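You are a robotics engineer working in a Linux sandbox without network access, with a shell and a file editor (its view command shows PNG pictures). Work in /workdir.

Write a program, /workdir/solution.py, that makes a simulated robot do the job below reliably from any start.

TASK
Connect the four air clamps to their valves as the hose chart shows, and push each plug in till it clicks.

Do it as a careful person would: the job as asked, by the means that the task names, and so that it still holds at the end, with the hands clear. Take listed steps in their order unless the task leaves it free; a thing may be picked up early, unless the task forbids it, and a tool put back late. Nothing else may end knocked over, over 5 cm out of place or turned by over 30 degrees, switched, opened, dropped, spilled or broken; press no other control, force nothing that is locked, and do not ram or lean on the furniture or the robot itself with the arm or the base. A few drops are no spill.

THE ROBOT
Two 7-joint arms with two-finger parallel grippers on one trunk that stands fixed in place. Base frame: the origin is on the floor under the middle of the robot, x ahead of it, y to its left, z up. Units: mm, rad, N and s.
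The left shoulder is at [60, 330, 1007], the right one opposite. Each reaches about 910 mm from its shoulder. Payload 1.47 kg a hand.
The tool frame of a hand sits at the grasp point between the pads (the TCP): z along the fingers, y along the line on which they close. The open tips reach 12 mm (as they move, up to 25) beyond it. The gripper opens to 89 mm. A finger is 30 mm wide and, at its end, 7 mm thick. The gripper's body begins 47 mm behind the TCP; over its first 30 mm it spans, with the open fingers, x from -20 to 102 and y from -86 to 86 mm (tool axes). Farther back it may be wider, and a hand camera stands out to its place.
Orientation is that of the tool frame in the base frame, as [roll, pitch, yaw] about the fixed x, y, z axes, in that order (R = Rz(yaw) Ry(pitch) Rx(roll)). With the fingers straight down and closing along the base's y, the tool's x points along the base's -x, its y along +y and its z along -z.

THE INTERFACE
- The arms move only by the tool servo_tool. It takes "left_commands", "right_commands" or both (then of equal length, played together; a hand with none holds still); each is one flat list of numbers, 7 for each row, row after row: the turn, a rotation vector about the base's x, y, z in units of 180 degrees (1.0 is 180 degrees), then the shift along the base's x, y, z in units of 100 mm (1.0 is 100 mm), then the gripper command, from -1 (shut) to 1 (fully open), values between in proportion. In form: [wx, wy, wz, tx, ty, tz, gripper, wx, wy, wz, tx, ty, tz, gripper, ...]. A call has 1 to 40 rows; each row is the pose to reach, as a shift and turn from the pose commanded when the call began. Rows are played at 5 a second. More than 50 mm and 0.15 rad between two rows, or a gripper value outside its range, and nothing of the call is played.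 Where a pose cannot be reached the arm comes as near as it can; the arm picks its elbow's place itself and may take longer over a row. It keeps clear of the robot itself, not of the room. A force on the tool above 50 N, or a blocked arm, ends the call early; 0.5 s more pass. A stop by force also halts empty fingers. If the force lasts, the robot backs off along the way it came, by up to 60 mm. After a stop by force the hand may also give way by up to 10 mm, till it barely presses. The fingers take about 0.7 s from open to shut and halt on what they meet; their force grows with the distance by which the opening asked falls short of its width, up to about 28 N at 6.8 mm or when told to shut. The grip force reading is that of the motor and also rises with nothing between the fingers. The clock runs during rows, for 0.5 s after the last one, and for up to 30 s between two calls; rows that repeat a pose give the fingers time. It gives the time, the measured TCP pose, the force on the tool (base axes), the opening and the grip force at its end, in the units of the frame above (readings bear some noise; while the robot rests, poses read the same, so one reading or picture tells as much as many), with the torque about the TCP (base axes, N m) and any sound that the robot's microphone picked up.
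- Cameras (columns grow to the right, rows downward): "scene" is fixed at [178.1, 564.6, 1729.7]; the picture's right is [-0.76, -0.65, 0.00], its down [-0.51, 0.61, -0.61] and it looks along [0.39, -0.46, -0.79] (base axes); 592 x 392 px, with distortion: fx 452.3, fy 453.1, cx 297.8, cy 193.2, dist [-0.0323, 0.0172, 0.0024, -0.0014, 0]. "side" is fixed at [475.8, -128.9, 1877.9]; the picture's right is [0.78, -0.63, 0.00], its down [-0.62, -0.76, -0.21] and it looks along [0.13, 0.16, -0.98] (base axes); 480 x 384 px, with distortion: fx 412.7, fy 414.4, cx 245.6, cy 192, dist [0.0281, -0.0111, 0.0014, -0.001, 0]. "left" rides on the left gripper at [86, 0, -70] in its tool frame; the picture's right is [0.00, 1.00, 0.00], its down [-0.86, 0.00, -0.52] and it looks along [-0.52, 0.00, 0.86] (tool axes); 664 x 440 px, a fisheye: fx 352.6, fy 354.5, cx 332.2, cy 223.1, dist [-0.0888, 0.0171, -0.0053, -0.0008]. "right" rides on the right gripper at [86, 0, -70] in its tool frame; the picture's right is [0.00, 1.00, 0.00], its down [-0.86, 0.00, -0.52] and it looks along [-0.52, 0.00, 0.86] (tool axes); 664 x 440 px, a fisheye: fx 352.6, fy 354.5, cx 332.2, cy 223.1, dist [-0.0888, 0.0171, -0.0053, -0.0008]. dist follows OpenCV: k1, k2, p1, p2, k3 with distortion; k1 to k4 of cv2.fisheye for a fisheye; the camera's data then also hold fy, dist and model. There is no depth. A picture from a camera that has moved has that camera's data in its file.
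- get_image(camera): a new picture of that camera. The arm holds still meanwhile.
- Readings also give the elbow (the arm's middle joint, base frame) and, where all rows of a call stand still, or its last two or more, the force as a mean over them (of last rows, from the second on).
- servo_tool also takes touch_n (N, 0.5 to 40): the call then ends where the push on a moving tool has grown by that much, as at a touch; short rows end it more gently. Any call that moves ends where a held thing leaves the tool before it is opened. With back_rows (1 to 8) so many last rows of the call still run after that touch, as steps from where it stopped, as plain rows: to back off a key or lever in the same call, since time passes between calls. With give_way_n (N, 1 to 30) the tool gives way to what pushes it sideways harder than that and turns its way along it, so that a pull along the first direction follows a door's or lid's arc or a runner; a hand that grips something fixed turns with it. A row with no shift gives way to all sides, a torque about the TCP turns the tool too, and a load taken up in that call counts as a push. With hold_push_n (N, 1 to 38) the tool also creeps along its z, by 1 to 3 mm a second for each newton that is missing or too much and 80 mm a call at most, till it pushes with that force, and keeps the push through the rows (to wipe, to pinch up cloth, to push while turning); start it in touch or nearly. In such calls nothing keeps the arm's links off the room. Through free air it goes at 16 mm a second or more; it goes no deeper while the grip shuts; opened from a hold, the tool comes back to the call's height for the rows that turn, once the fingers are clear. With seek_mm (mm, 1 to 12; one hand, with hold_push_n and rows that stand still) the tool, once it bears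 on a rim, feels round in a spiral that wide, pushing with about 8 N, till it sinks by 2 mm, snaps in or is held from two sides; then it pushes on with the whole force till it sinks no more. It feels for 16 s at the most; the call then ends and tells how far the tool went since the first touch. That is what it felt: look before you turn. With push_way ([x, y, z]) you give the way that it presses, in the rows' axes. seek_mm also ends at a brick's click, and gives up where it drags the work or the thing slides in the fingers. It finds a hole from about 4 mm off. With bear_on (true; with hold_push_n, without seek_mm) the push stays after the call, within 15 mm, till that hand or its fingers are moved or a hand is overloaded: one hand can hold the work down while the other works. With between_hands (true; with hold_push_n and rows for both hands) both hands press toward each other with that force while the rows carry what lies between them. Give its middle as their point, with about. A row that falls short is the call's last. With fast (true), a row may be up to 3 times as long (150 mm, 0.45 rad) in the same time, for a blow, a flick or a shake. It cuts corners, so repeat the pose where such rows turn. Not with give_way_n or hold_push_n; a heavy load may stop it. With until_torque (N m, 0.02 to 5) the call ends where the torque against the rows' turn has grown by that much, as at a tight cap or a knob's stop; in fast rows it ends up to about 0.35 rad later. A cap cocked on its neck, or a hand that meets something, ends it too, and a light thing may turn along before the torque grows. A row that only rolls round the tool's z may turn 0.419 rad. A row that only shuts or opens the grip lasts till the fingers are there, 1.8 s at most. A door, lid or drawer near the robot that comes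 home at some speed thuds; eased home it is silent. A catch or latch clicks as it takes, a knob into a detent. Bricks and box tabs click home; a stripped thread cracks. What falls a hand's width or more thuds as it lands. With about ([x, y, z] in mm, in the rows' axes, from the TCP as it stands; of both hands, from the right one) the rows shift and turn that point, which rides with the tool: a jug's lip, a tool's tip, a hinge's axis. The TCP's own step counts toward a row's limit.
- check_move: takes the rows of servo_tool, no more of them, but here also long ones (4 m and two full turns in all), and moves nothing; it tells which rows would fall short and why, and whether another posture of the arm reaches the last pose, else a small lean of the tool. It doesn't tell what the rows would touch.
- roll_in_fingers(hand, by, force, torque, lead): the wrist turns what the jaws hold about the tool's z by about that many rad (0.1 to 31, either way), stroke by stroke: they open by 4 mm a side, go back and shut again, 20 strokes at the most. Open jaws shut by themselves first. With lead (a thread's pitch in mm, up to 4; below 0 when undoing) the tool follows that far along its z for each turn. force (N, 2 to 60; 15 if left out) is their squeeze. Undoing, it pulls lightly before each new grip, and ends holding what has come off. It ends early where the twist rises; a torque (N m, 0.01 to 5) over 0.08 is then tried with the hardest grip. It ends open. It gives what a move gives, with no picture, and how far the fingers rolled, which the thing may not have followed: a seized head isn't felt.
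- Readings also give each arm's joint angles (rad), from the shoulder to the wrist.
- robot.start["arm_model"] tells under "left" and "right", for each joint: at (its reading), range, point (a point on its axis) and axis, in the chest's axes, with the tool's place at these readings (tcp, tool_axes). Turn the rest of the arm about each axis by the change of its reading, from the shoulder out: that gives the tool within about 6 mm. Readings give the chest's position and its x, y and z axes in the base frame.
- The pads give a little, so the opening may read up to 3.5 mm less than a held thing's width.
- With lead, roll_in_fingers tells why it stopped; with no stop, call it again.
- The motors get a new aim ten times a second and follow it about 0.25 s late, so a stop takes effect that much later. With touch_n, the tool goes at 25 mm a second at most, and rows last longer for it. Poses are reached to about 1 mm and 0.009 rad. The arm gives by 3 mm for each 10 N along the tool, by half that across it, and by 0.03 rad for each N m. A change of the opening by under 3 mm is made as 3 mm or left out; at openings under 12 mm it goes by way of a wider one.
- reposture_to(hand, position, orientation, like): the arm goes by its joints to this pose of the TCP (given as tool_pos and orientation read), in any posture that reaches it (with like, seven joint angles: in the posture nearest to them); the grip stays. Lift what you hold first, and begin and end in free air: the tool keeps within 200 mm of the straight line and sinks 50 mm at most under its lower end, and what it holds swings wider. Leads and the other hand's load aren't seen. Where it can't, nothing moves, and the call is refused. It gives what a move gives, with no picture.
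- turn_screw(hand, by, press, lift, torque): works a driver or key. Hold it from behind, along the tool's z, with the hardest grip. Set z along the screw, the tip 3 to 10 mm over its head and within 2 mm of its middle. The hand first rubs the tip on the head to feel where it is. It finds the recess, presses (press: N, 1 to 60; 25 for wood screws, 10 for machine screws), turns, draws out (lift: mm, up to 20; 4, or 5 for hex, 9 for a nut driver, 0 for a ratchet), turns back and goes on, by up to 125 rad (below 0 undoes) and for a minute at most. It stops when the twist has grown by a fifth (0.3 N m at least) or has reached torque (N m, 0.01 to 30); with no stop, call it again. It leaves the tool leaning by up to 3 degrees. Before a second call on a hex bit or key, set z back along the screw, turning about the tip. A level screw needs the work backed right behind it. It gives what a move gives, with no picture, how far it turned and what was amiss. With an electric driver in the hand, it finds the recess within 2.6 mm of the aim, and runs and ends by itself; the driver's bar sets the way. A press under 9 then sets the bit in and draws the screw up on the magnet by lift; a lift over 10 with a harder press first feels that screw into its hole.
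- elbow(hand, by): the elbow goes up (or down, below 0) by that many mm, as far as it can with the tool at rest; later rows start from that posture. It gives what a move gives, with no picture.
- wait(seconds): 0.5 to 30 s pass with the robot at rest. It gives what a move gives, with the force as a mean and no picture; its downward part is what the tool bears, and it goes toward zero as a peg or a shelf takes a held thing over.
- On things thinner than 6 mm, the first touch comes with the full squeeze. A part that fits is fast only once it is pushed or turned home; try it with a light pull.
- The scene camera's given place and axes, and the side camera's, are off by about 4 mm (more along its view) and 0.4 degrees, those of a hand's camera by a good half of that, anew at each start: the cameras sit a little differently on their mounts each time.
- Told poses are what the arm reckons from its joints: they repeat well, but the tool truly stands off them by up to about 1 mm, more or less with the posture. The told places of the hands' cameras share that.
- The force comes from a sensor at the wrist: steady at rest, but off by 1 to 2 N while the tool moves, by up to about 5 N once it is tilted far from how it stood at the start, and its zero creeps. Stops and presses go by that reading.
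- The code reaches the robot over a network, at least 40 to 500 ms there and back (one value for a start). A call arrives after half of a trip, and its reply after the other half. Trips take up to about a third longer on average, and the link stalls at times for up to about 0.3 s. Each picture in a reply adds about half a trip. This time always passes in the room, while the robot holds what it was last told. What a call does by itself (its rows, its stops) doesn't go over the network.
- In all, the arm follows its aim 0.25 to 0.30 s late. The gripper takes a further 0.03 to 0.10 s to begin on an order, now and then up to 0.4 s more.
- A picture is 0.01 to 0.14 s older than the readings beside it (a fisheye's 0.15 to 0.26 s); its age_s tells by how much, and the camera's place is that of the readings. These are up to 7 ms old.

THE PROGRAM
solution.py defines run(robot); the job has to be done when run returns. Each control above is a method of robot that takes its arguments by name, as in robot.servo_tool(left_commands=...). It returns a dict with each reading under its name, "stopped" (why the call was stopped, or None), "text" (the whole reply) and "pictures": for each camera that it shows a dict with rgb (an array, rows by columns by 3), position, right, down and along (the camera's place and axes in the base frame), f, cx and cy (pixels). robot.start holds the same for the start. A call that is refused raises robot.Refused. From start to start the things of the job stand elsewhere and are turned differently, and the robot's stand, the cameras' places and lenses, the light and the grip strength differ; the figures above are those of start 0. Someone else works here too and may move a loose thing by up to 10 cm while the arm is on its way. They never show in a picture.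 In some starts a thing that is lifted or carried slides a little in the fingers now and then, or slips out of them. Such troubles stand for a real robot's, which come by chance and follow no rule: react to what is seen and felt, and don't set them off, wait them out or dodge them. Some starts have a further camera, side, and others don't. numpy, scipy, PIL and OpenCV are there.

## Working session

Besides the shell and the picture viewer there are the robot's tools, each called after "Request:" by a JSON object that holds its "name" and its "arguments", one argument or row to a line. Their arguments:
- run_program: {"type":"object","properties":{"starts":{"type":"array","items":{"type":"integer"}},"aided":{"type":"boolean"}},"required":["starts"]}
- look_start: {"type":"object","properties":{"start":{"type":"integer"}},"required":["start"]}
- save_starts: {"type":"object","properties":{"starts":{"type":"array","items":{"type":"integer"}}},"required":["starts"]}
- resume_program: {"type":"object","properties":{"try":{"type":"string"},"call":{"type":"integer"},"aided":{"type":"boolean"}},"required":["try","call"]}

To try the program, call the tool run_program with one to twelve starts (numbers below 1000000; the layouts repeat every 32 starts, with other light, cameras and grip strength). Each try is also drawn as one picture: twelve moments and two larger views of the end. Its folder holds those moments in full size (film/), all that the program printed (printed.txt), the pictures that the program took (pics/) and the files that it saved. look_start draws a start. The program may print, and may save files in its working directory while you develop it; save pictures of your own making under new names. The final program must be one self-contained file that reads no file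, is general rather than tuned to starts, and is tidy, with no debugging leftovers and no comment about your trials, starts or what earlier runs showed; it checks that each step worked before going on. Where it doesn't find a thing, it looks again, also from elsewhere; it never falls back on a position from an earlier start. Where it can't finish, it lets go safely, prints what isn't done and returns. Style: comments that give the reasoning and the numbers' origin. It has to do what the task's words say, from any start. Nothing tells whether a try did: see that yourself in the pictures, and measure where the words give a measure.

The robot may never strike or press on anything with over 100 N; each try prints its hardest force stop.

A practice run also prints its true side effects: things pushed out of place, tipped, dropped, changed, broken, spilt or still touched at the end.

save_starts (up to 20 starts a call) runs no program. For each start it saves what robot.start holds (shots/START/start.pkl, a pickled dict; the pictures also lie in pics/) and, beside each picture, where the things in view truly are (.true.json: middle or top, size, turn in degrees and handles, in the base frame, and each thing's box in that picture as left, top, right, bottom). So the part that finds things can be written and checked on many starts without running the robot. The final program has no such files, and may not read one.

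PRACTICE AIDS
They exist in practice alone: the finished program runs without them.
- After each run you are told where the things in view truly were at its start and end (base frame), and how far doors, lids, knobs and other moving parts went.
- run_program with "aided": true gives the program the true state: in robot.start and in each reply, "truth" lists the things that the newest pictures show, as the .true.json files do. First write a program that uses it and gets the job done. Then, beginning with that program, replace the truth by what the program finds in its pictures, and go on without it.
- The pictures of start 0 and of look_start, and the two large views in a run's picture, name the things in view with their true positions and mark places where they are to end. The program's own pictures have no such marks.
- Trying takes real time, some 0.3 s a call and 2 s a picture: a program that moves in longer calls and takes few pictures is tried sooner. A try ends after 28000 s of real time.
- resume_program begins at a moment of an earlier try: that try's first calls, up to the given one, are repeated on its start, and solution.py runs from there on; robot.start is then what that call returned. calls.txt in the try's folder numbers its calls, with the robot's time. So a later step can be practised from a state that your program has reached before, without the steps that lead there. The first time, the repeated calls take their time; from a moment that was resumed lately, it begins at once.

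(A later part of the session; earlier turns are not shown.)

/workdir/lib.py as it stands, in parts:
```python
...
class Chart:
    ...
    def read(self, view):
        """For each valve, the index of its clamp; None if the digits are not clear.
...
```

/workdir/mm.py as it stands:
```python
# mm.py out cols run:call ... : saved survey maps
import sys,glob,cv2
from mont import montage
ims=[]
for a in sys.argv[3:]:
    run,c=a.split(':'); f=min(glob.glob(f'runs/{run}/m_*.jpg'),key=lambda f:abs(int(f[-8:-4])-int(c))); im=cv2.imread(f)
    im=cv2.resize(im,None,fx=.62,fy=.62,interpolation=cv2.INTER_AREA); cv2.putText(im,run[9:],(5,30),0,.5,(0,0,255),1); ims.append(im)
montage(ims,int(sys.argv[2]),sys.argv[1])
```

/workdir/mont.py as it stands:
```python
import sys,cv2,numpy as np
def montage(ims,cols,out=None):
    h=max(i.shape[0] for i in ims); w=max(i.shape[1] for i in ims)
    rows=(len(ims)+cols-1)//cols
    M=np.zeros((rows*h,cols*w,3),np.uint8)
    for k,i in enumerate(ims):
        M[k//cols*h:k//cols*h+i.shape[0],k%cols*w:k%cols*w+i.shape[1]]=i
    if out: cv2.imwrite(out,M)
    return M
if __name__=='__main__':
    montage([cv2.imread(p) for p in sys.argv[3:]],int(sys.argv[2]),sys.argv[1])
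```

View /workdir/v/a.png

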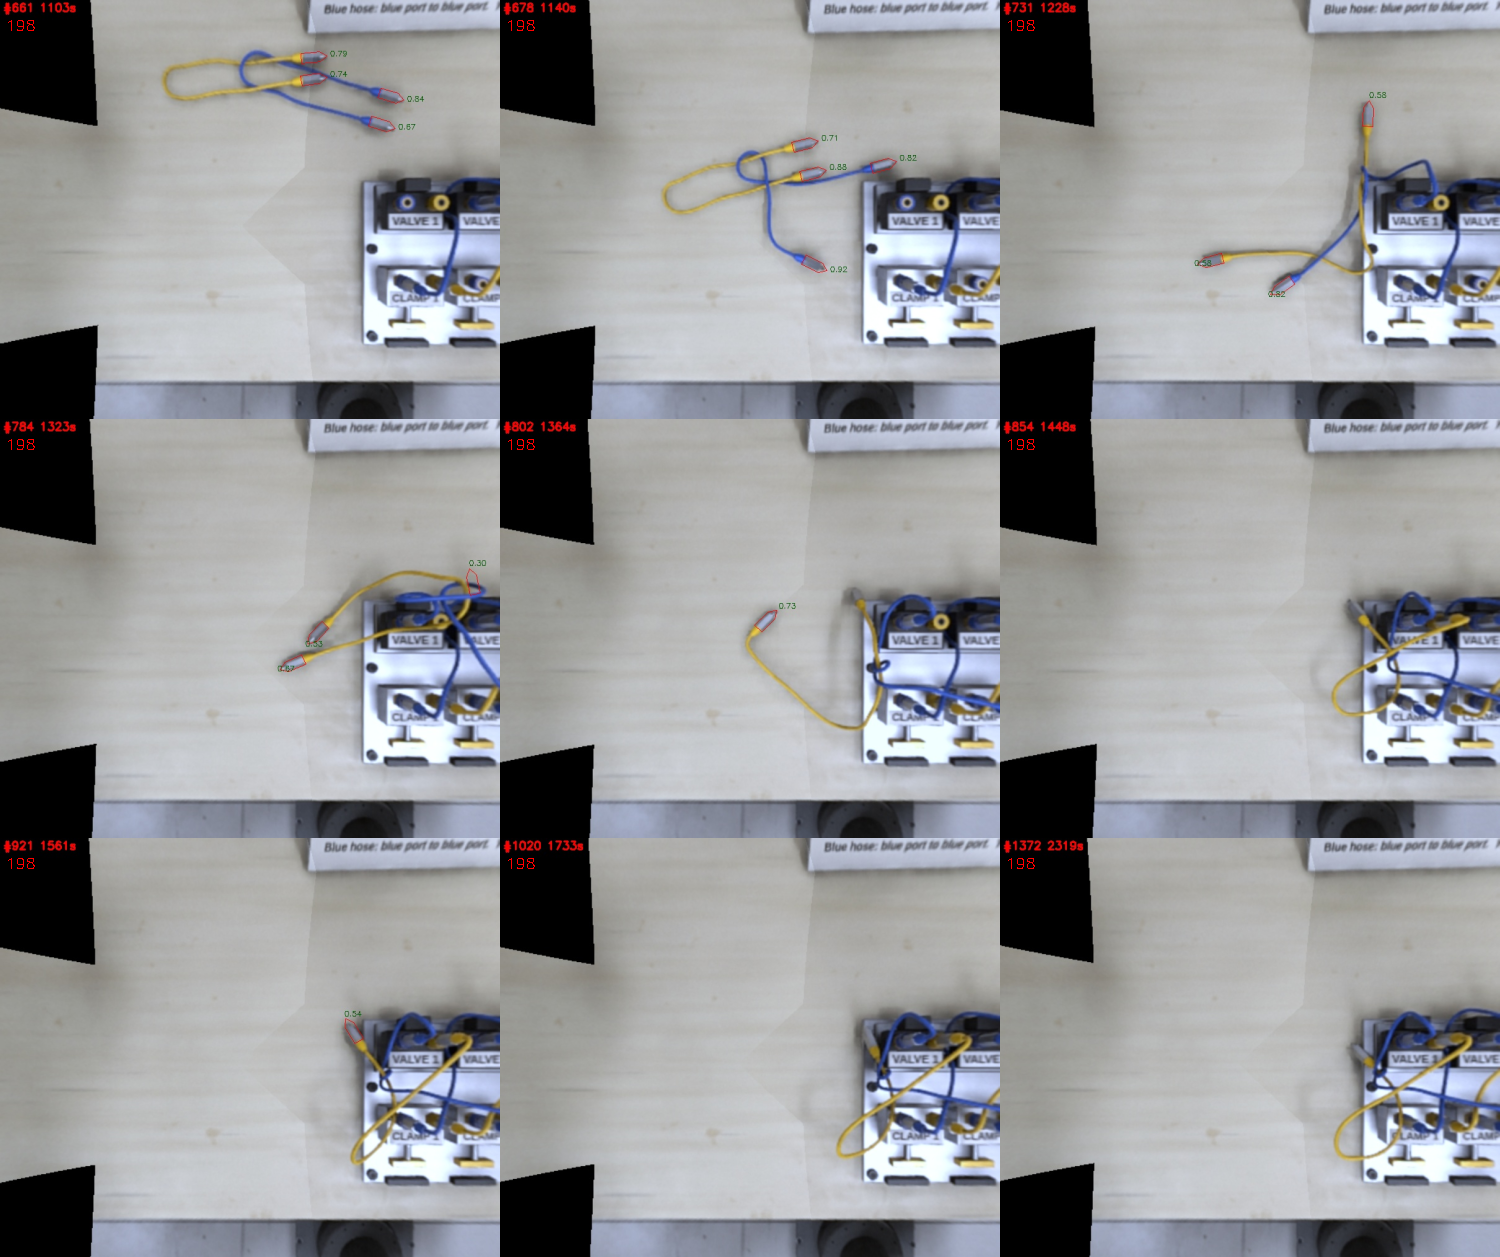

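```bash
cd /workdir && python3 lg.py 041_start199 | cut -c1-170 | tail -n +46 | head -5; python3 mm.py v/a.png 4 041_start199:51 041_start199:118 041_start199:262 041_start199:363 041_start199:445 041_start199:462 041_start199:1062 041_start199:1093 041_start199:1170 041_start199:1187 041_start199:1284 041_start199:1455
```

```text
(no output)
```

View /workdir/v/a.png

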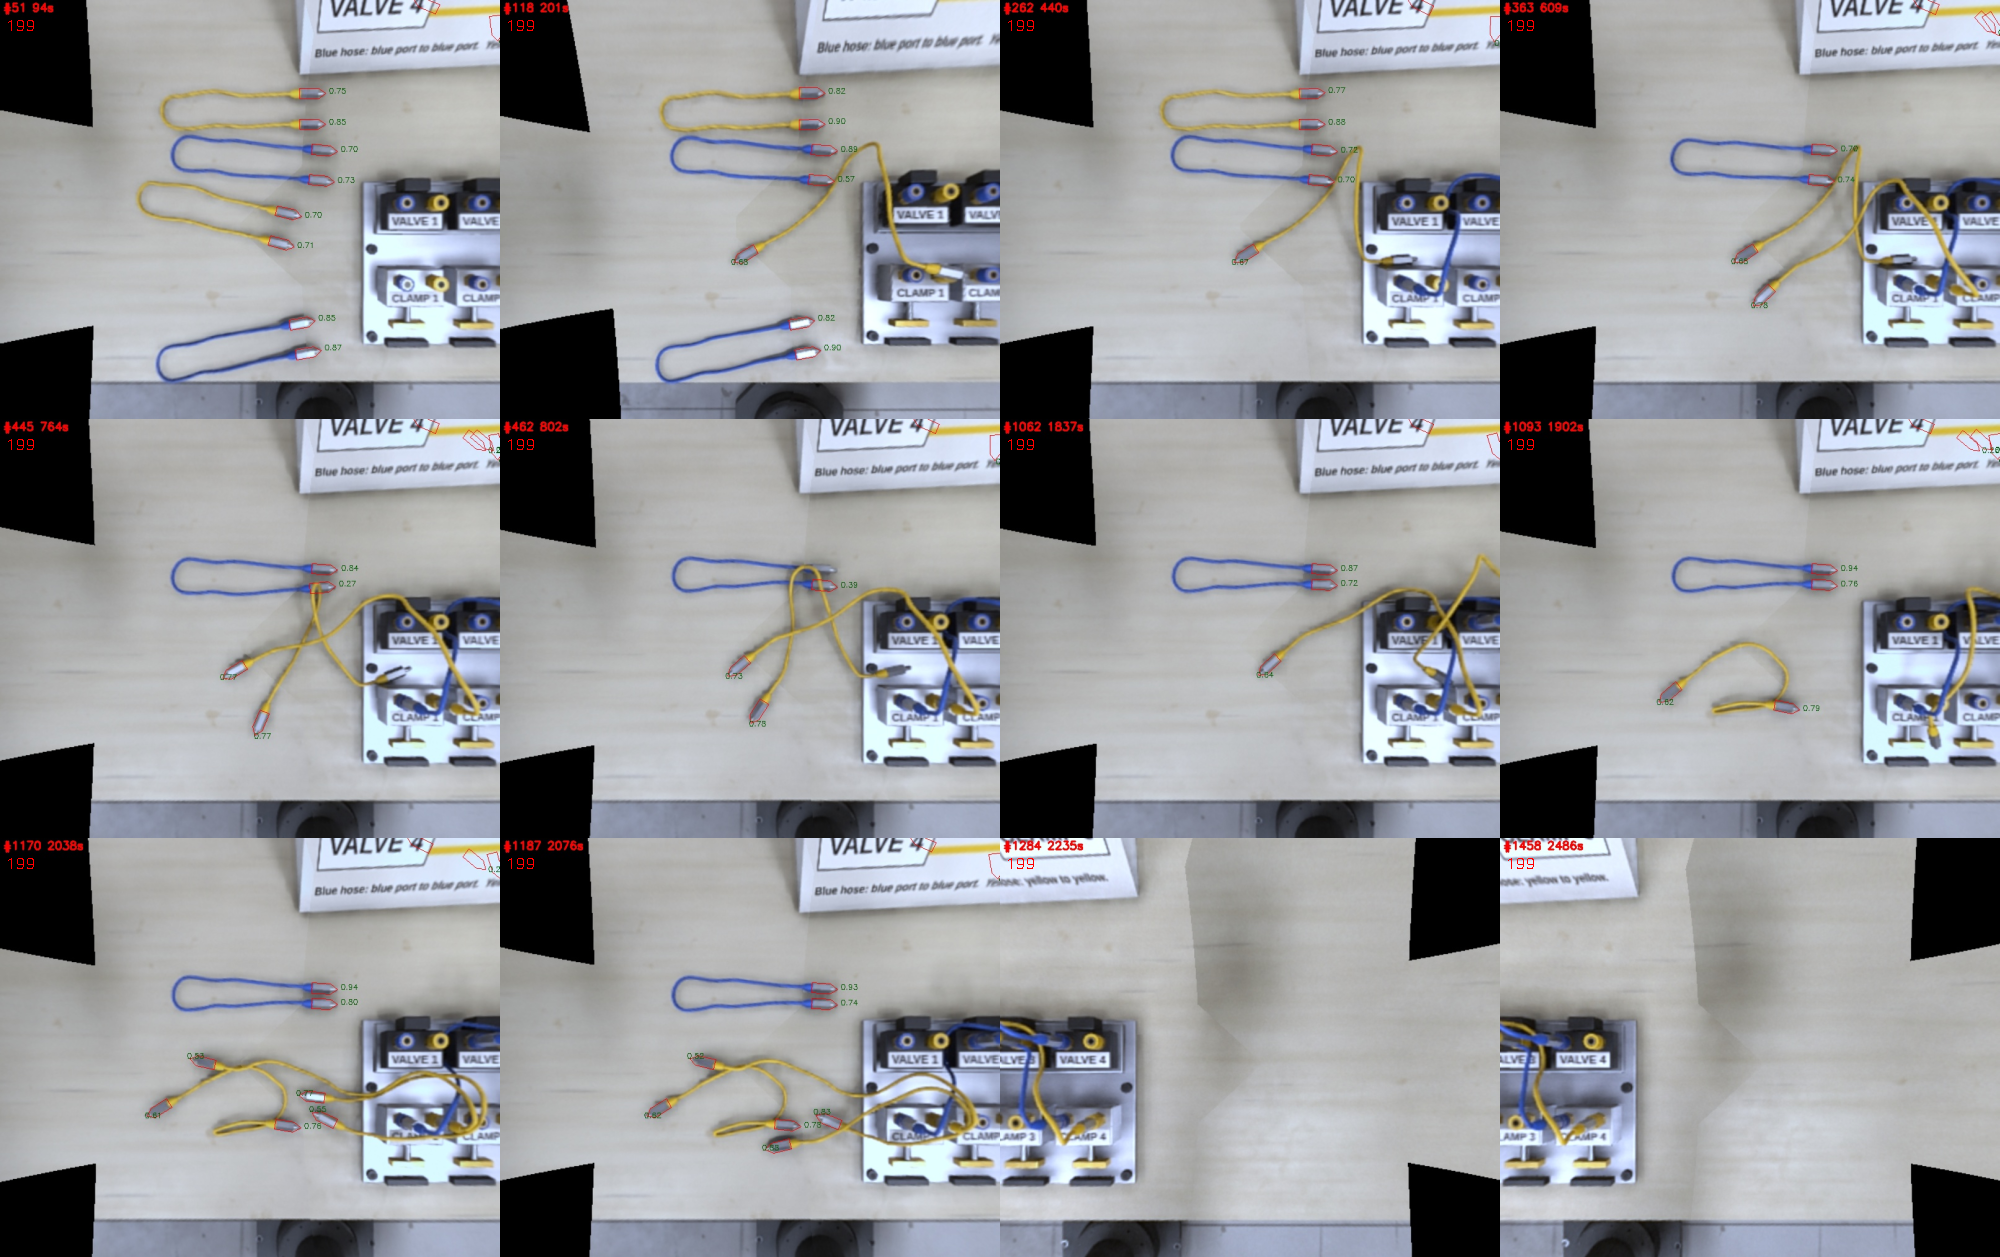

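```bash
cd /workdir && awk '/#1062 > begin/,/#1170 > finish/' runs/041_start199/log.txt | cut -c1-175 | grep -v "servo [12] " | head -70;  awk '/#1284 > begin/,0' runs/041_start199/log.txt | cut -c1-175 | head -8
```

```text
1837.2 #1062 > begin l . ((V1b C2b) (V1y C2y))
1837.2 #1062 plugs (b(783,113,-94|0.87) b(763,113,-93|0.72) y(673,155,133|0.64) y(956,-36,66|0.33) y(950,-110,-163|0.27))
1837.2 #1062 < hoses = ((b(783,113,-94|0.87) b(763,113,-93|0.72)))
1837.2 #1062 < hoses = ((y(673,155,133|0.64)))
1837.2 #1062 clutter 0.00 u 345
1837.2 #1062 < bring l . y(673,155,133|0.64) (EV1y@103 EV1y@108 EV1y@98) = False
1837.2 #1062 < staging_spots  = (s(609,160,-90|0.00) s(609,200,-90|0.00) s(689,220,-60|0.00) s(569,160,-90|0.00))
1837.2 #1062 > tow ([709.7  99.8 770.7] R) (([709.7  99.8 877.7] R) ([710.9 100
1842.7 #1064     repos 0 [710.1  99.8 954.5] F [0.6 0.9 0.2] w 19.7 q [ 0.4  0.6 -0.2  1.3  0.4  1.1 -1.2]   
1844.5 #1065     servo 4 [709.3  99.9 830.9] F [0.4 0.9 1.1] w 19.7 q [ 0.3  0.8 -0.1  1.4  0.5  0.8 -1.3]   
1846.0 #1066     servo 3 [709.8  99.6 780.1] F [0.4 0.9 0.5] w 19.7 q [ 0.3  0.8 -0.1  1.4  0.5  0.7 -1.3]   
1847.8 #1067     servo 4 [709.8  99.5 769.4] F [0.3 0.7 0.4] w 19.7 q [ 0.3  0.9 -0.1  1.4  0.5  0.7 -1.3]   
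1858.2 #1069     servo 40 [ 608.7  286.4 1029.4] F [ 0.3 -0.7  0.7] w 2.7 q [ 1.   0.5 -1.   1.5  0.1  1.4  1.6]  pop 
1863.7 #1070     servo 22 [609.2 228.4 774.7] F [ 0.1 -0.8  1.5] w 2.7 q [ 1.   0.8 -0.8  1.8  0.3  0.9  1.7]   
1867.3 #1072     servo 5 [608.7 228.4 954.6] F [ 0.1 -0.7  0.5] w 88.8 q [ 1.1  0.6 -1.   1.6  0.1  1.3  1.7]   
1869.2 #1073     repos 0 [ 454.6  -42.3 1194.2] F [0.2 0.1 0.3] w 88.8 q [ 1.1  0.  -0.3  1.5 -0.   1.3  1.7]   
1875.5 #1074     repos 0 [ 591.7  441.1 1194.1] F [ 0.  -0.6  0.7] w 88.8 q [ 0.5 -0.  -0.7  1.5 -0.   1.3 -2.9]   
1877.7 #1075     repos 0 [623.9  31.4 948.6] F [-0.5  3.5  0. ] w 88.8 q [ 0.1  0.6  0.2  1.6  1.   1.2 -2.9]   
1882.9 #1079     repos 0 [651.   69.7 952.6] F [-0.9  4.2 -0.2] w 88.8 q [ 0.   0.6  0.   1.7  1.4  1.3 -2.3]   
1889.8 #1083     repos 0 [637.9 -13.9 967.3] F [-0.8  0.9  0.8] w 88.8 q [ 0.6  0.3 -0.   1.9  0.7  0.2  0.1]   
1892.2 #1086 < plugged = [ 0.6 -0.6 -0.7 -1.   1.   0.3  0.4  0.4 -0.9 -0.8  1.   1.   1.   0.4  1.   1. ]
1895.9 #1087     repos 0 [ 689.   241.  1004.8] F [0.5 0.2 0.7] w 88.8 q [ 0.3  0.6 -0.2  1.1  0.2  1.4 -1.5]   
1901.0 #1091     servo 5 [689.6 182.6 973.6] F [-0.2  2.3  0.1] w 88.8 q [ 0.   0.6 -0.   1.3  0.7  1.3 -1.8]   
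1902.4 #1093 > finish l . (C1y V3y)
1902.4 #1093 plugs (b(783,113,-94|0.94) y(613,159,-101|0.79) b(763,113,-94|0.76) y(638,278,130|0.62) y(956,-36,67|0.32) y(949,-113,-171|0.32) y(951,-87,-130|0.27) y(950,-70,-1
1902.4 #1093 > unplug ([ 691.2 -179.3  816. ] R) -3.05 V3y
1907.6 #1095     repos 0 [ 641.6 -183.4  951. ] F [-0.2 -0.7  0.7] w 23.5 q [ 1.   0.9 -0.3  0.9 -0.3  1.  -2.1]   
1911.8 #1097     servo 9 [ 687.7 -182.9  822.4] F [-8.7 -0.1  8.6] w 24.0 q [ 0.9  1.3 -0.2  0.6 -0.3  0.9 -2.1]   
1911.8 #1097 ! unplug the left arm fell short of a pose (None)
1911.8 #1097 ! finish the left arm fell short of a pose (None)
1911.8 #1097 PRINT trying again: the left arm fell short of a pose (None)
1915.1 #1099     servo 4 [ 667.5 -160.4  942.3] F [ 0.2  0.  -0.3] w 18.9 q [ 0.9  0.9 -0.3  0.9 -0.3  0.9 -2.1]   
1918.5 #1101     repos 0 [636.8 275.4 962.3] F [-0.6  0.4  1.2] w 18.9 q [ 0.4  0.2 -0.4  1.9  0.3  0.8 -1.7]   
1925.5 #1106     servo 6 [643.5 206.8 934.6] F [-0.3  2.8  0.1] w 88.8 q [ 0.1  0.4 -0.2  1.8  1.1  1.1 -2.3]   
1926.8 #1108 > finish l . (C1y V3y)
1926.8 #1108 plugs (b(782,113,-92|0.94) y(613,159,-101|0.87) b(763,113,-91|0.77) y(637,278,129|0.65))
1926.8 #1108 > unplug ([ 691.2 -179.3  816. ] R) -3.05 V3y
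1933.9 #1111     repos 0 [ 641.2 -184.4  950.9] F [-0.9 -1.4  0.7] w 23.5 q [ 1.   0.9 -0.4  0.9 -0.2  1.  -2.1]   
1938.1 #1113     servo 9 [ 689.2 -182.2  818.6] F [-5.1 -1.4  5.2] w 23.5 q [ 0.9  1.3 -0.3  0.6 -0.2  0.9 -2.1]   
1942.0 #1115     servo 7 [ 692.8 -177.9  847.7] F [-0.2  0.  -0.1] w 11.1 q [ 0.9  1.3 -0.3  0.6 -0.2  0.9 -2.1]  pop 
1942.0 #1115 errand C1y front 185 slant 35 skew 0
1950.9 #1116     servo 40 [611.4  76.8 940.4] F [-0.2 -1.4  0. ] w 11.1 q [ 0.9  0.4 -0.3  1.8 -0.6  0.9 -1.5]  pop, pop 
1953.6 #1117     servo 9 [604.9 -19.1 849.5] F [ 0.1 -1.   1. ] w 11.1 q [ 0.9  0.5 -0.3  1.9 -0.7  0.4 -1.8]   
1955.0 #1119 < sight = 2.8/-18.8
1961.7 #1120     servo 26 [604.  -18.4 831.4] F [-0.3 -0.8  0.9] w 11.1 q [ 0.9  0.6 -0.3  1.9 -0.8  0.4 -1.7]   
1964.3 #1122     servo 3 [604.2 -20.1 832. ] F [-0.2 -1.   0.9] w 11.1 q [ 0.9  0.6 -0.3  1.9 -0.8  0.4 -1.7]   
1973.1 #1129 < seat  = [-0.2 -1.   0.9]
1973.1 #1129 way [-0.5  0.6 -3.3]
1980.5 #1134     servo 6 [603.  -19.8 817.1] F [ 3.6 -4.1  1. ] w 11.1 q [ 0.9  0.6 -0.3  1.9 -0.8  0.4 -1.7]   
1982.7 #1136 > regrip 
1986.4 #1138     servo 4 [608.4 -19.8 827.2] F [-1.1 -1.3  1.2] w 19.2 q [ 0.8  0.6 -0.3  1.8 -0.8  0.4 -1.7]   
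1988.1 #1139 < regrip  = [-1.1 -1.3  1.2]
1999.1 #1146     servo 9 [608.3 -18.9 827.3] F [ 0.4 -1.2  3.6] w 11.6 q [ 0.9  0.6 -0.3  1.8 -0.7  0.4 -1.8]   
1999.1 #1146 < press_home  = True
2002.7 #1148     servo 6 [557.  -21.9 915.6] F [-0.4 -0.8  0.6] w 21.6 q [ 0.9  0.3 -0.2  2.  -0.7  0.6 -1.8]   
2006.4 #1150     repos 0 [ 508.1   23.3 1195.3] F [-0.1  0.1  0.9] w 88.8 q [ 0.8  0.  -0.2  1.5 -0.   1.3 -1.9]   
2008.9 #1151     repos 0 [ 591.3  441.4 1194. ] F [ 0.  -0.6  0.5] w 88.8 q [ 0.3  0.  -0.5  1.5 -0.   1.3 -2.9]   
2011.9 #1152     repos 0 [624.1  31.9 948.6] F [-0.5  3.2 -0.1] w 88.8 q [ 0.1  0.6  0.2  1.6  1.   1.2 -2.9]   
2017.9 #1156     repos 0 [650.5  70.1 952.7] F [-1.   4.1 -0.3] w 88.8 q [ 0.1  0.6  0.   1.7  1.4  1.3 -2.3]   
2024.8 #1160     repos 0 [638.  -14.3 967.4] F [-0.5  0.8  0.4] w 88.8 q [ 0.6  0.3 -0.   1.9  0.7  0.2  0.1]   
2027.3 #1163 < plugged = [ 0.6  1.  -0.7 -1.   1.  -0.7  0.7  1.  -0.9 -0.8  1.   1.   1.  -0.7  1.  -0.7]
2030.9 #1164     repos 0 [ 688.4  241.1 1004.9] F [0.4 0.3 0.6] w 88.8 q [ 0.3  0.6 -0.2  1.1  0.2  1.4 -1.5]   
2036.2 #1168     servo 5 [689.  182.6 973. ] F [-0.2  3.  -0.1] w 88.8 q [ 0.   0.6 -0.   1.3  0.7  1.3 -1.8]   
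2037.6 #1170 > finish l . (C1y V3y)
2235.4 #1284 > begin r . ((V4y C3y))
2235.4 #1284 plugs ()
2235.4 #1284 < hoses = ()
2235.4 #1284 ! begin no hose was found within reach and with room to lay it out
2235.4 #1284 PRINT trying again: no hose was found within reach and with room to lay it out
2238.0 #1285     servo 2 [ 686.5 -424.   972.5] F [ 0.1 -0.8 -1.4] w 19.7 q [-0.3  0.8 -0.1  0.9  0.7  1.7 -2. ]   
2240.1 #1286     repos 0 [ 634.9 -517.2  961.7] F [ 0.2 -0.9 -1.3] w 19.7 q [ 0.   0.4 -0.5  1.7  0.5  1.  -2.2]   
2241.2 #1287     servo 1 [ 636.2 -517.5  960.6] F [ 0.2 -0.7 -1.3] w 19.7 q [ 0.   0.4 -0.5  1.7  0.5  1.  -2.2]   
```

```bash
cd /workdir && cat > t42.py <<'E'
import glob,re,sys
for f in sorted(glob.glob('runs/03[0-9]_*/log.txt')+glob.glob('runs/04*/log.txt')):
    L=open(f).read().split('\n')
    for i,l in enumerate(L):
        if '! regrip' in l or ('press_home' in l and 'False' in l):
            print(f[5:19],l[:70])
E
python3 t42.py; sh() { awk "/#$2 /,/#$3 /" runs/$1/log.txt | cut -c8-84,118-150 | sed 's/    servo//'; }; echo; awk '/#51 > begin/,/! regrip/' runs/041_start199/log.txt | sed 's/ q \[.*\]//; s/    servo//' | cut -c8-110 | tail -62
```

```text
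030_start76/lo 1237.1 #861 < press_home  = False
030_start78/lo 1174.0 #707 < press_home  = False
030_start81/lo  761.4 #497 < press_home  = False
030_start81/lo  844.1 #563 ! regrip the fingers shut to 0.0 mm, which is not the plug
032_start102/l 1940.4 #1078 ! regrip the fingers shut to 0.0 mm, which is not the plu
032_start107/l  953.9 #642 < press_home  = False
032_start107/l 1038.7 #716 < press_home  = False
032_start107/l 1117.8 #787 ! regrip the fingers shut to 2.4 mm, which is not the plug
032_start107/l 1278.6 #905 < press_home  = False
032_start88/lo  329.8 #223 ! regrip the fingers shut to 0.0 mm, which is not the plug
036_start1007/ 1197.9 #845 < press_home  = False
036_start134/l  414.2 #296 < press_home  = False
036_start134/l  509.3 #378 < press_home  = False
040_start166/l 1243.1 #293 ! regrip the fingers shut to 0.0 mm, which is not the plug
041_start198/l 1035.0 #616 < press_home  = False
041_start199/l  186.3 #108 ! regrip the fingers shut to 0.0 mm, which is not the plug
041_start207/l 1784.1 #1015 < press_home  = False
041_start208/l 1190.2 #774 < press_home  = False
041_start209/l 1017.1 #749 ! regrip the fingers shut to 0.0 mm, which is not the plug
041_start216/l  320.6 #214 ! regrip the fingers shut to 0.0 mm, which is not the plug

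#55 plugs (y(706,158,-103|0.87) y(669,166,-104|0.85) b(745,117,-95|0.73))
#56  1 [684.3 192.1 834.5] F [-0.6  3.  -0.8] w 88.8   
#58 plugs (y(670,166,-104|0.87) y(707,158,-103|0.86) b(746,117,-95|0.75) b(751,211,10|0.25) b(752,190,5
#58 < inspect  = y(706,158,-103|0.70)t1
#59  2 [684.3 192.1 834.2] F [-0.4  3.1 -1. ] w 19.7   
#60  4 [706.9 157.4 779. ] F [-0.7  3.3 -0.7] w 19.7   
#61  4 [706.2 156.9 767.6] F [-0.8  3.2 -1. ] w 19.7   
#62  2 [706.2 156.8 767.3] F [-0.8  3.4 -0.8] w 12.7   
#62 < pick  = G[y(706,158,-103|0.70)t1 35]
#62 errand C1y front 185 slant 35 skew 0
#63  38 [604.  -19.4 848.7] F [-0.7 -1.  -0.2] w 12.7   
#65 < sight = -0.4/-22.7
#66  27 [604.  -18.9 827.1] F [-0.8 -0.9  0. ] w 12.7   
#67  1 [604.8 -19.8 830.7] F [-0.9 -1.   0.1] w 12.7   
#68  3 [603.3 -19.2 828.6] F [-1.  -1.  -0.2] w 12.7   
#69  1 [603.2 -19.4 826.6] F [-0.9 -0.7 -0.2] w 12.7   
#70  1 [603.4 -19.6 826.3] F [-0.9 -0.7  2.7] w 12.7   
#71  2 [603.6 -19.7 826.3] F [-1.3 -0.2  6.1] w 12.7   
#72  2 [603.6 -19.7 826.1] F [-1.6 -0.2  9. ] w 12.7   
#73  2 [604.  -19.7 825.9] F [-1.3 -0.1 12.5] w 12.7   
#73 < seat  = None
#73 way [ 0.6 -0.1 -0.4]
#74  5 [603.5 -19.2 826.2] F [ 0.3 -1.3  1.3] w 12.7   
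#75  2 [603.6 -19.9 832.7] F [-0.5 -0.9 -0.2] w 12.7   
#76  1 [599.9 -19.8 830.2] F [-0.3 -0.7 -0.1] w 12.7   
#77  3 [600.2 -20.  828.8] F [-0.6 -0.9 -0.1] w 12.7   
#78  1 [600.3 -20.1 826.7] F [-0.7 -1.   0.1] w 12.7   
#79  1 [600.3 -20.3 826.2] F [-1.2 -0.2  2.4] w 12.7   
#80  2 [600.3 -20.3 825.9] F [-1.1 -0.6  5.5] w 12.7   
#81  2 [600.3 -20.3 825.9] F [-1.3 -0.7  9.2] w 12.7   
#82  2 [600.3 -20.3 825.7] F [-2.3 -0.6 12.5] w 12.7   
#82 < seat  = None
#82 way [ 0.   0.  -0.5]
#83  5 [600.1 -20.1 826.1] F [-0.5 -0.6  1.7] w 12.7   
#84  2 [599.6 -19.8 832.2] F [-0.8 -1.   0.1] w 12.7   
#85  1 [608.4 -19.4 830.2] F [-1.  -0.8  0.1] w 12.7   
#86  3 [608.6 -18.7 829.2] F [-0.7 -0.7  0. ] w 12.7   
#87  1 [608.5 -18.8 826.8] F [-0.7 -0.8  0. ] w 12.7   
#88  1 [608.5 -19.  825.9] F [-1.  -1.2  1.1] w 12.7   
#89  1 [608.4 -19.2 825. ] F [-1.6 -0.6  3.3] w 12.7   
#90  2 [608.3 -19.2 824.1] F [-0.7 -1.   5.3] w 12.7   
#91  2 [608.2 -19.2 823.6] F [-0.5 -0.8  7.5] w 12.7   
#92  2 [608.2 -19.4 823.3] F [-0.6 -1.  10.4] w 12.7   
#93  2 [608.2 -19.4 823.1] F [-1.1 -0.5 14.2] w 12.7   
#93 < seat  = [-0.7 -0.7  0. ]
#93 way [-0.2 -0.2 -1.9]
#94  2 [608.7 -19.6 822.8] F [-0.9  0.2 18.3] w 12.7   
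#95  2 [609.1 -19.6 822.3] F [ 0.2  0.1 19.9] w 12.7   
#96  2 [609.2 -19.2 821. ] F [ 1.  -0.3 21.1] w 12.4   
#97  2 [609.3 -19.5 819.1] F [ 2.  -1.8 21.1] w 11.1   
#98  2 [609.4 -19.5 819.1] F [-0.6 -0.9 25.3] w 11.1   
#99  2 [609.3 -19.5 819. ] F [ 0.3 -0.9 27.2] w 11.1   
#100  2 [609.4 -19.5 818.9] F [-0.2 -0.8 30.1] w 11.1   
#101  10 [609.5 -19.3 819.1] F [ 4.2 -3.7  2.4] w 11.1   
#102  1 [609.8 -19.3 819.7] F [ 3.9 -3.7  0.6] w 11.1   
#103  1 [609.8 -19.3 819.8] F [ 1.3 -2.2  1.3] w 11.1   
#105 < sight = -4.5/1.9
#105 > regrip 
#106  2 [609.  -19.  818.8] F [-0.7 -0.8  0.4] w 19.2   
#107  3 [608.7 -19.  825.9] F [-1.1 -0.8  0. ] w 19.2   
#108  2 [608.7 -19.2 826.2] F [-0.6 -1.   0.1] w 0.0   
#108 ! regrip the fingers shut to 0.0 mm, which is not the plug alone
```

```bash
cd /workdir && cat > t43.py <<'E'
import glob,re,sys,numpy as np
rows=[]
for f in sorted(glob.glob('runs/03[0-9]_*/log.txt')+glob.glob('runs/04*/log.txt')):
    L=open(f).read().split('\n'); st=None; misses=0
    for i,l in enumerate(L):
        if ' errand ' in l: misses=0; er=l.split('errand ')[1]
        m=re.search(r'way \[ *(\S+) +(\S+) +(\S+?) *\]',l)
        if m:
            w=[float(x) for x in m.groups()]
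            if 'None' in L[i-1]: misses+=1; st=None
            else: st=dict(run=f[5:18],call=l.split()[1],way=-w[2],side=np.hypot(*w[:2]),miss=misses,er=er,snap=False,sg=None,rg=0,s0=sg0)
        if 'sight =' in l: sg0=l.split('= ')[1].strip()
        if st is None: continue
        if 'snap' in l and not st['rg']: st['snap']=True
        if 'sight =' in l and not st['rg']: st['sg']=l.split('= ')[1].strip()
        if '> regrip' in l: st['rg']+=1
        if 'press_home' in l: st['out']='drop' if '!' in l else l.split('= ')[1].strip(); rows.append(st); st=None
print(len(rows),sum(r['snap'] for r in rows))
R=[r for r in rows if not r['snap'] and r['sg']]
d=lambda r:float(r['sg'].split('/')[1])
good=[r for r in R if r['out']=='True']
print('good seen',np.sort([d(r) for r in good if '?' not in r['sg']]))
print('good unseen',np.sort([d(r) for r in good if '?' in r['sg']]))
print('misses before good',np.bincount([r['miss'] for r in rows if r['out']=='True']))
for r in rows:
    if r['out']!='True' or (r['sg'] and '?' not in r['sg'] and d(r)<4): print(' '.join('%s'%(round(v,1) if isinstance(v,float) else v) for v in r.values()))
E
python3 t43.py
```

```text
592 319
good seen [3.1 3.1 3.5 4.1 4.5 4.5 4.7 4.7 4.7 4.8 4.9 4.9 4.9 5.  5.  5.  5.  5.
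 5.1 5.1 5.1 5.1 5.1 5.2 5.2 5.2 5.2 5.2 5.3 5.3 5.3 5.3 5.3 5.3 5.3 5.4
 5.4 5.4 5.4 5.4 5.4 5.4 5.4 5.4 5.4 5.4 5.4 5.4 5.4 5.4 5.4 5.4 5.5 5.5
 5.5 5.5 5.5 5.5 5.5 5.5 5.5 5.5 5.5 5.5 5.5 5.5 5.5 5.6 5.6 5.6 5.6 5.6
 5.6 5.6 5.6 5.6 5.6 5.6 5.6 5.6 5.6 5.6 5.6 5.6 5.6 5.6 5.6 5.6 5.6 5.7
 5.7 5.7 5.7 5.7 5.7 5.7 5.7 5.7 5.7 5.7 5.7 5.7 5.7 5.7 5.7 5.8 5.8 5.8
 5.8 5.8 5.8 5.8 5.8 5.8 5.8 5.8 5.8 5.8 5.8 5.8 5.9 5.9 5.9 5.9 5.9 5.9
 5.9 5.9 5.9 5.9 5.9 5.9 5.9 6.  6.  6.  6.  6.  6.  6.  6.  6.  6.  6.
 6.  6.  6.  6.  6.  6.1 6.1 6.1 6.1 6.1 6.1 6.1 6.1 6.1 6.1 6.1 6.1 6.1
 6.1 6.1 6.1 6.2 6.2 6.2 6.2 6.2 6.2 6.2 6.2 6.2 6.2 6.2 6.2 6.2 6.2 6.2
 6.3 6.3 6.3 6.3 6.3 6.3 6.3 6.3 6.3 6.4 6.4 6.4 6.4 6.5 6.5 6.6 6.6 6.6
 6.6 6.7 6.7 6.8 6.8 6.8 7.  7.  7.  7.1 7.2 7.2 7.4 7.6 7.7 7.9 8.1 8.4
 8.5 8.6 8.8]
good unseen [ 5.1  5.7 10.3 11.5 11.5 11.7 11.7 11.8 11.8 11.8 11.8 11.9 12.  12.
 12.1 12.1 12.2 12.2 12.3 12.3 12.5 12.6 12.6 12.7 12.7 12.7 12.8 12.8
 12.8 12.9 12.9 13.1 13.1 13.1 13.2 13.2 13.3 13.6 13.6 13.7 13.9 14.
 14.1 14.2]
misses before good [559  14   6   2   0   0   0   0   1]
036_start1007 #783 3.4 0.0 0 V4b front 167 slant 35 skew -10 False ?/12.3 3 0.1/-21.6 False
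036_start1007 #859 2.5 0.7 0 V4b front 167 slant 35 skew -10 False -3.0/3.1 2 -0.7/-19.6 True
036_start134/ #252 2.0 1.3 2 C4b front 175 slant 35 skew 0 False -9.4/0.8 3 1.3/-20.5 False
036_start134/ #333 1.8 0.1 5 C4b front 175 slant 35 skew 0 False -2.2/2.9 3 -9.2/-28.5 False
040_start166/ #279 1.5 0.5 0 V4y front 167 slant 35 skew 0 False ?/10.7 1 -1.4/-23.4 drop
041_start198/ #549 3.3 0.1 0 V3b front 185 slant 35 skew 0 False -0.9/7.5 3 -0.4/-22.0 False
041_start199/ #93 1.9 0.3 2 C1y front 185 slant 35 skew 0 False -4.5/1.9 1 -0.4/-22.7 drop
041_start199/ #1212 2.6 0.2 0 V3y front 185 slant 40 skew -40 False -0.2/3.5 2 -3.0/-24.8 True
041_start207/ #762 3.8 2.1 1 C3b front 175 slant 86 skew 0 False -10.2/3.1 1 0.8/-21.1 True
041_start207/ #983 3.9 0.9 1 V1y front 193 slant 35 skew 30 False ?/11.6 3 3.5/-17.7 False
041_start208/ #763 3.6 0.4 0 V4b front 167 slant 35 skew 0 False -3.2/10.0 0 0.1/-21.0 False
041_start209/ #736 1.7 0.0 8 V4y front 167 slant 35 skew -30 False ?/10.7 1 ?/-22.0 drop
041_start216/ #191 2.3 0.5 4 V2y front 175 slant 35 skew 0 False -0.9/1.8 1 -3.0/-24.6 drop
```

```bash
cd /workdir && for r in $(ls runs | grep "^0[234]"); do n=${r##*start}; [ -f runs/$r/log.txt ] && python3 lg.py $r 2>/dev/null | grep -E " B [lr] u[0-9]+" | sed "s/^/$r L$((n%32)) /" | cut -c1-150; done | tail -60
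```

```text
032_start90 L26  662 #447 B r u169 >V4y/35s-30f167 ?/-22 x y(830,-194,93|0.76) 
032_start93 L29   64 #47 B r u156 >C4b/35 rg b(701,-218,78|0.74) 
032_start94 L30  471 #323 B r u142 >C4b/35 b(700,-317,92|0.83) 
034_start101 L5 1062 #660 B l u140 >V1y/35f193 ?/13 rg y(820,146,-60|0.58) 
034_start103 L7 1241 #753 B r u158 >V4b/35f167 rg b(693,-396,73|0.69) 
034_start120 L24   55 #47 B r u136 >C4y/35f160 rg y(615,-205,104|0.70) 
034_start139 L11  445 #272 B r u154 >C4y/35f160 rg y(626,-398,92|0.81) 
034_start96 L0  667 #453 B l u195 >V1b/40s40f193 ?/-21 x ?/14 rg b(818,216,-109|0.83) 
034_start96 L0  941 #641 B r u184 >V4y/35s-30f167 2.8/-20 y(795,-100,102|0.62) 
036_start1001 L9   69 #49 B l u146 >C1b/35f200 rg b(625,209,-102|0.85) 
036_start1007 L15  495 #359 B r u192 >C4b/35 rg rg rg b(688,-271,80|0.86) 
036_start134 L6   60 #47 B r u131 >C4y/35f160 rg y(603,-244,111|0.72) 
036_start134 L6 1240 #907 B l u132 b(852,178,-106|0.89) V1b@98- TOW
036_start134 L6 1273 #924 B l u151 t17 >V1b/40f215 b(641,271,-125|0.76) 
036_start134 L6 1443 #1041 B l u135 y(717,256,97|0.78) V1y@93- TOW
036_start143 L15  438 #326 B r u193 >C4b/35 rg b(688,-271,81|0.79) 
036_start143 L15 1203 #840 B l u185 >V1b/35s30f193 [force#871] -7.5/8 rg rg b(825,124,-102|0.79) 
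036_start152 L24   53 #47 B r u132 >C4y/35f160 rg y(614,-206,105|0.77) 
036_start166 L6   60 #47 B r u131 t0 >C4y/35f160 rg y(601,-246,110|0.74) 
036_start166 L6  687 #509 B l u132 b(852,179,-107|0.93) V1b@98- TOW
036_start166 L6  718 #526 B l u149 t13 >V1b/35f200 b(644,270,-122|0.81) 
036_start166 L6  849 #623 B l u193 y(694,290,110|0.64) V1y@93- TOW
036_start166 L6  881 #640 B l u90 y(765,212,61|0.64) V1y@93- c0.77 u179 y(757,122,-99|0.77) V1y@93- !ose was found within reach and with ro
036_start166 L6  894 #649 B l u126 y(767,211,67|0.70) V1y@93- !ose was found within reach and with ro
036_start166 L6  907 #659 B l u179 y(764,213,59|0.63) V1y@93- c1.00 y(757,122,-99|0.82) V1y@93- !ose was found within reach and with ro
036_start166 L6  920 #669 B l u90 y(764,212,62|0.67) V1y@93- c0.81 u179 y(757,122,-99|0.73) V1y@93- !ose was found within reach and with ro
036_start166 L6  933 #678 B l u129 y(767,211,67|0.68) V1y@93- !ose was found within reach and with ro
036_start166 L6  945 #688 B l u177 y(764,213,60|0.64) V1y@93- c1.00 y(757,123,-97|0.84) V1y@93- !ose was found within reach and with ro
036_start166 L6  958 #698 B l u91 y(765,212,61|0.65) V1y@93- c0.79 u180 y(758,122,-99|0.79) V1y@93- !ose was found within reach and with ro
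036_start166 L6  971 #707 B l u126 y(767,211,66|0.67) V1y@93- !ose was found within reach and with ro
036_start166 L6  983 #717 B l u178 y(764,213,59|0.63) V1y@93- c1.00 y(757,122,-98|0.80) V1y@93- !ose was found within reach and with ro
036_start166 L6  997 #727 B l u89 y(765,212,62|0.64) V1y@93- c0.76 u179 y(757,122,-98|0.75) V1y@93- !ose was found within reach and with ro
036_start166 L6 1010 #736 B l u122 y(767,211,67|0.70) V1y@93- !ose was found within reach and with ro
036_start166 L6 1022 #746 B l u178 y(764,213,61|0.65) V1y@93- c1.00 y(757,123,-98|0.84) V1y@93- !ose was found within reach and with ro
036_start166 L6 1035 #756 B l u91 y(765,213,62|0.66) V1y@93- c0.78 u179 y(757,122,-98|0.73) V1y@93- !ose was found within reach and with ro
036_start166 L6 1048 #765 B l u123 y(767,211,68|0.70) V1y@93- !ose was found within reach and with ro
036_start166 L6 1060 #775 B l u179 y(764,213,60|0.63) V1y@93- c1.00 y(757,122,-98|0.80) V1y@93- !ose was found within reach and with ro
036_start166 L6 1073 #785 B l u89 y(764,212,61|0.60) V1y@93- c0.80 u180 y(757,122,-99|0.80) V1y@93- !ose was found within reach and with ro
036_start166 L6 1087 #794 B l u124 y(767,211,67|0.67) V1y@93- !ose was found within reach and with ro
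036_start166 L6 1099 #804 B l u178 y(764,213,61|0.63) V1y@93- c1.00 y(756,122,-98|0.88) V1y@93- !ose was found within reach and with ro
036_start166 L6 1114 #814 B l u90 y(764,212,61|0.66) V1y@93- c0.82 u179 y(757,122,-99|0.73) V1y@93- !ose was found within reach and with ro
036_start166 L6 1127 #823 B l u126 y(767,211,67|0.67) V1y@93- !ose was found within reach and with ro
036_start166 L6 1140 #833 B l u179 y(764,213,61|0.68) V1y@93- c1.00 y(756,123,-98|0.90) V1y@93- !ose was found within reach and with ro
036_start166 L6 1154 #843 B l u90 y(764,212,62|0.61) V1y@93- c0.78 u178 y(757,122,-99|0.75) V1y@93- !ose was found within reach and with ro
036_start166 L6 1166 #852 B l u126 y(767,211,67|0.69) V1y@93- !ose was found within reach and with ro
036_start171 L11  479 #314 B r u155 >C4y/35f160 rg rg rg y(625,-398,92|0.71) 
036_start171 L11  892 #572 B r u146 >C4b/35s-10 rg rg rg b(837,-294,64|0.72) 
040_start166 L6  848 #8 B l u192 y(694,290,110|0.64) V1y@93- TOW
041_start192 L0  770 #538 B l u194 >V1b/40s40f193 5.5/-16 rg b(819,215,-109|0.93) 
041_start192 L0 1097 #771 B r u185 >V4y/35s-30f167 4.0/-18 rg y(796,-101,102|0.68) 
041_start197 L5 1061 #740 B l u140 >V1y/35f193 rg y(820,148,-59|0.69) 
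041_start198 L6   71 #47 B r u131 >C4y/35f160 rg y(603,-245,111|0.78) 
041_start198 L6 1103 #661 B l u131 b(851,178,-106|0.84) V1b@93- TOW
041_start198 L6 1140 #678 B l u152 t12 >V1b/35f215 rg b(644,272,-114|0.92) 
041_start198 L6 1323 #784 B l u191 y(668,272,114|0.67) V1y@93- TOW
041_start203 L11  511 #325 B r u156 >C4y/35f160 rg y(627,-398,92|0.78) 
041_start207 L15  503 #284 B r u193 >C4b/35 rg b(688,-269,81|0.78) 
041_start209 L17  867 #620 B r u174 >V4y/35s-30f167 ?/-22 x x x x x x x x ?/11 rg !shut 0.0 mm t
041_start216 L24   76 #51 B r u133 >C4y/35f160 rg rg y(613,-204,105|0.76) 
041_start222 L30  841 #529 B r u143 >C4b/35 rg rg rg b(700,-318,92|0.80) 
```

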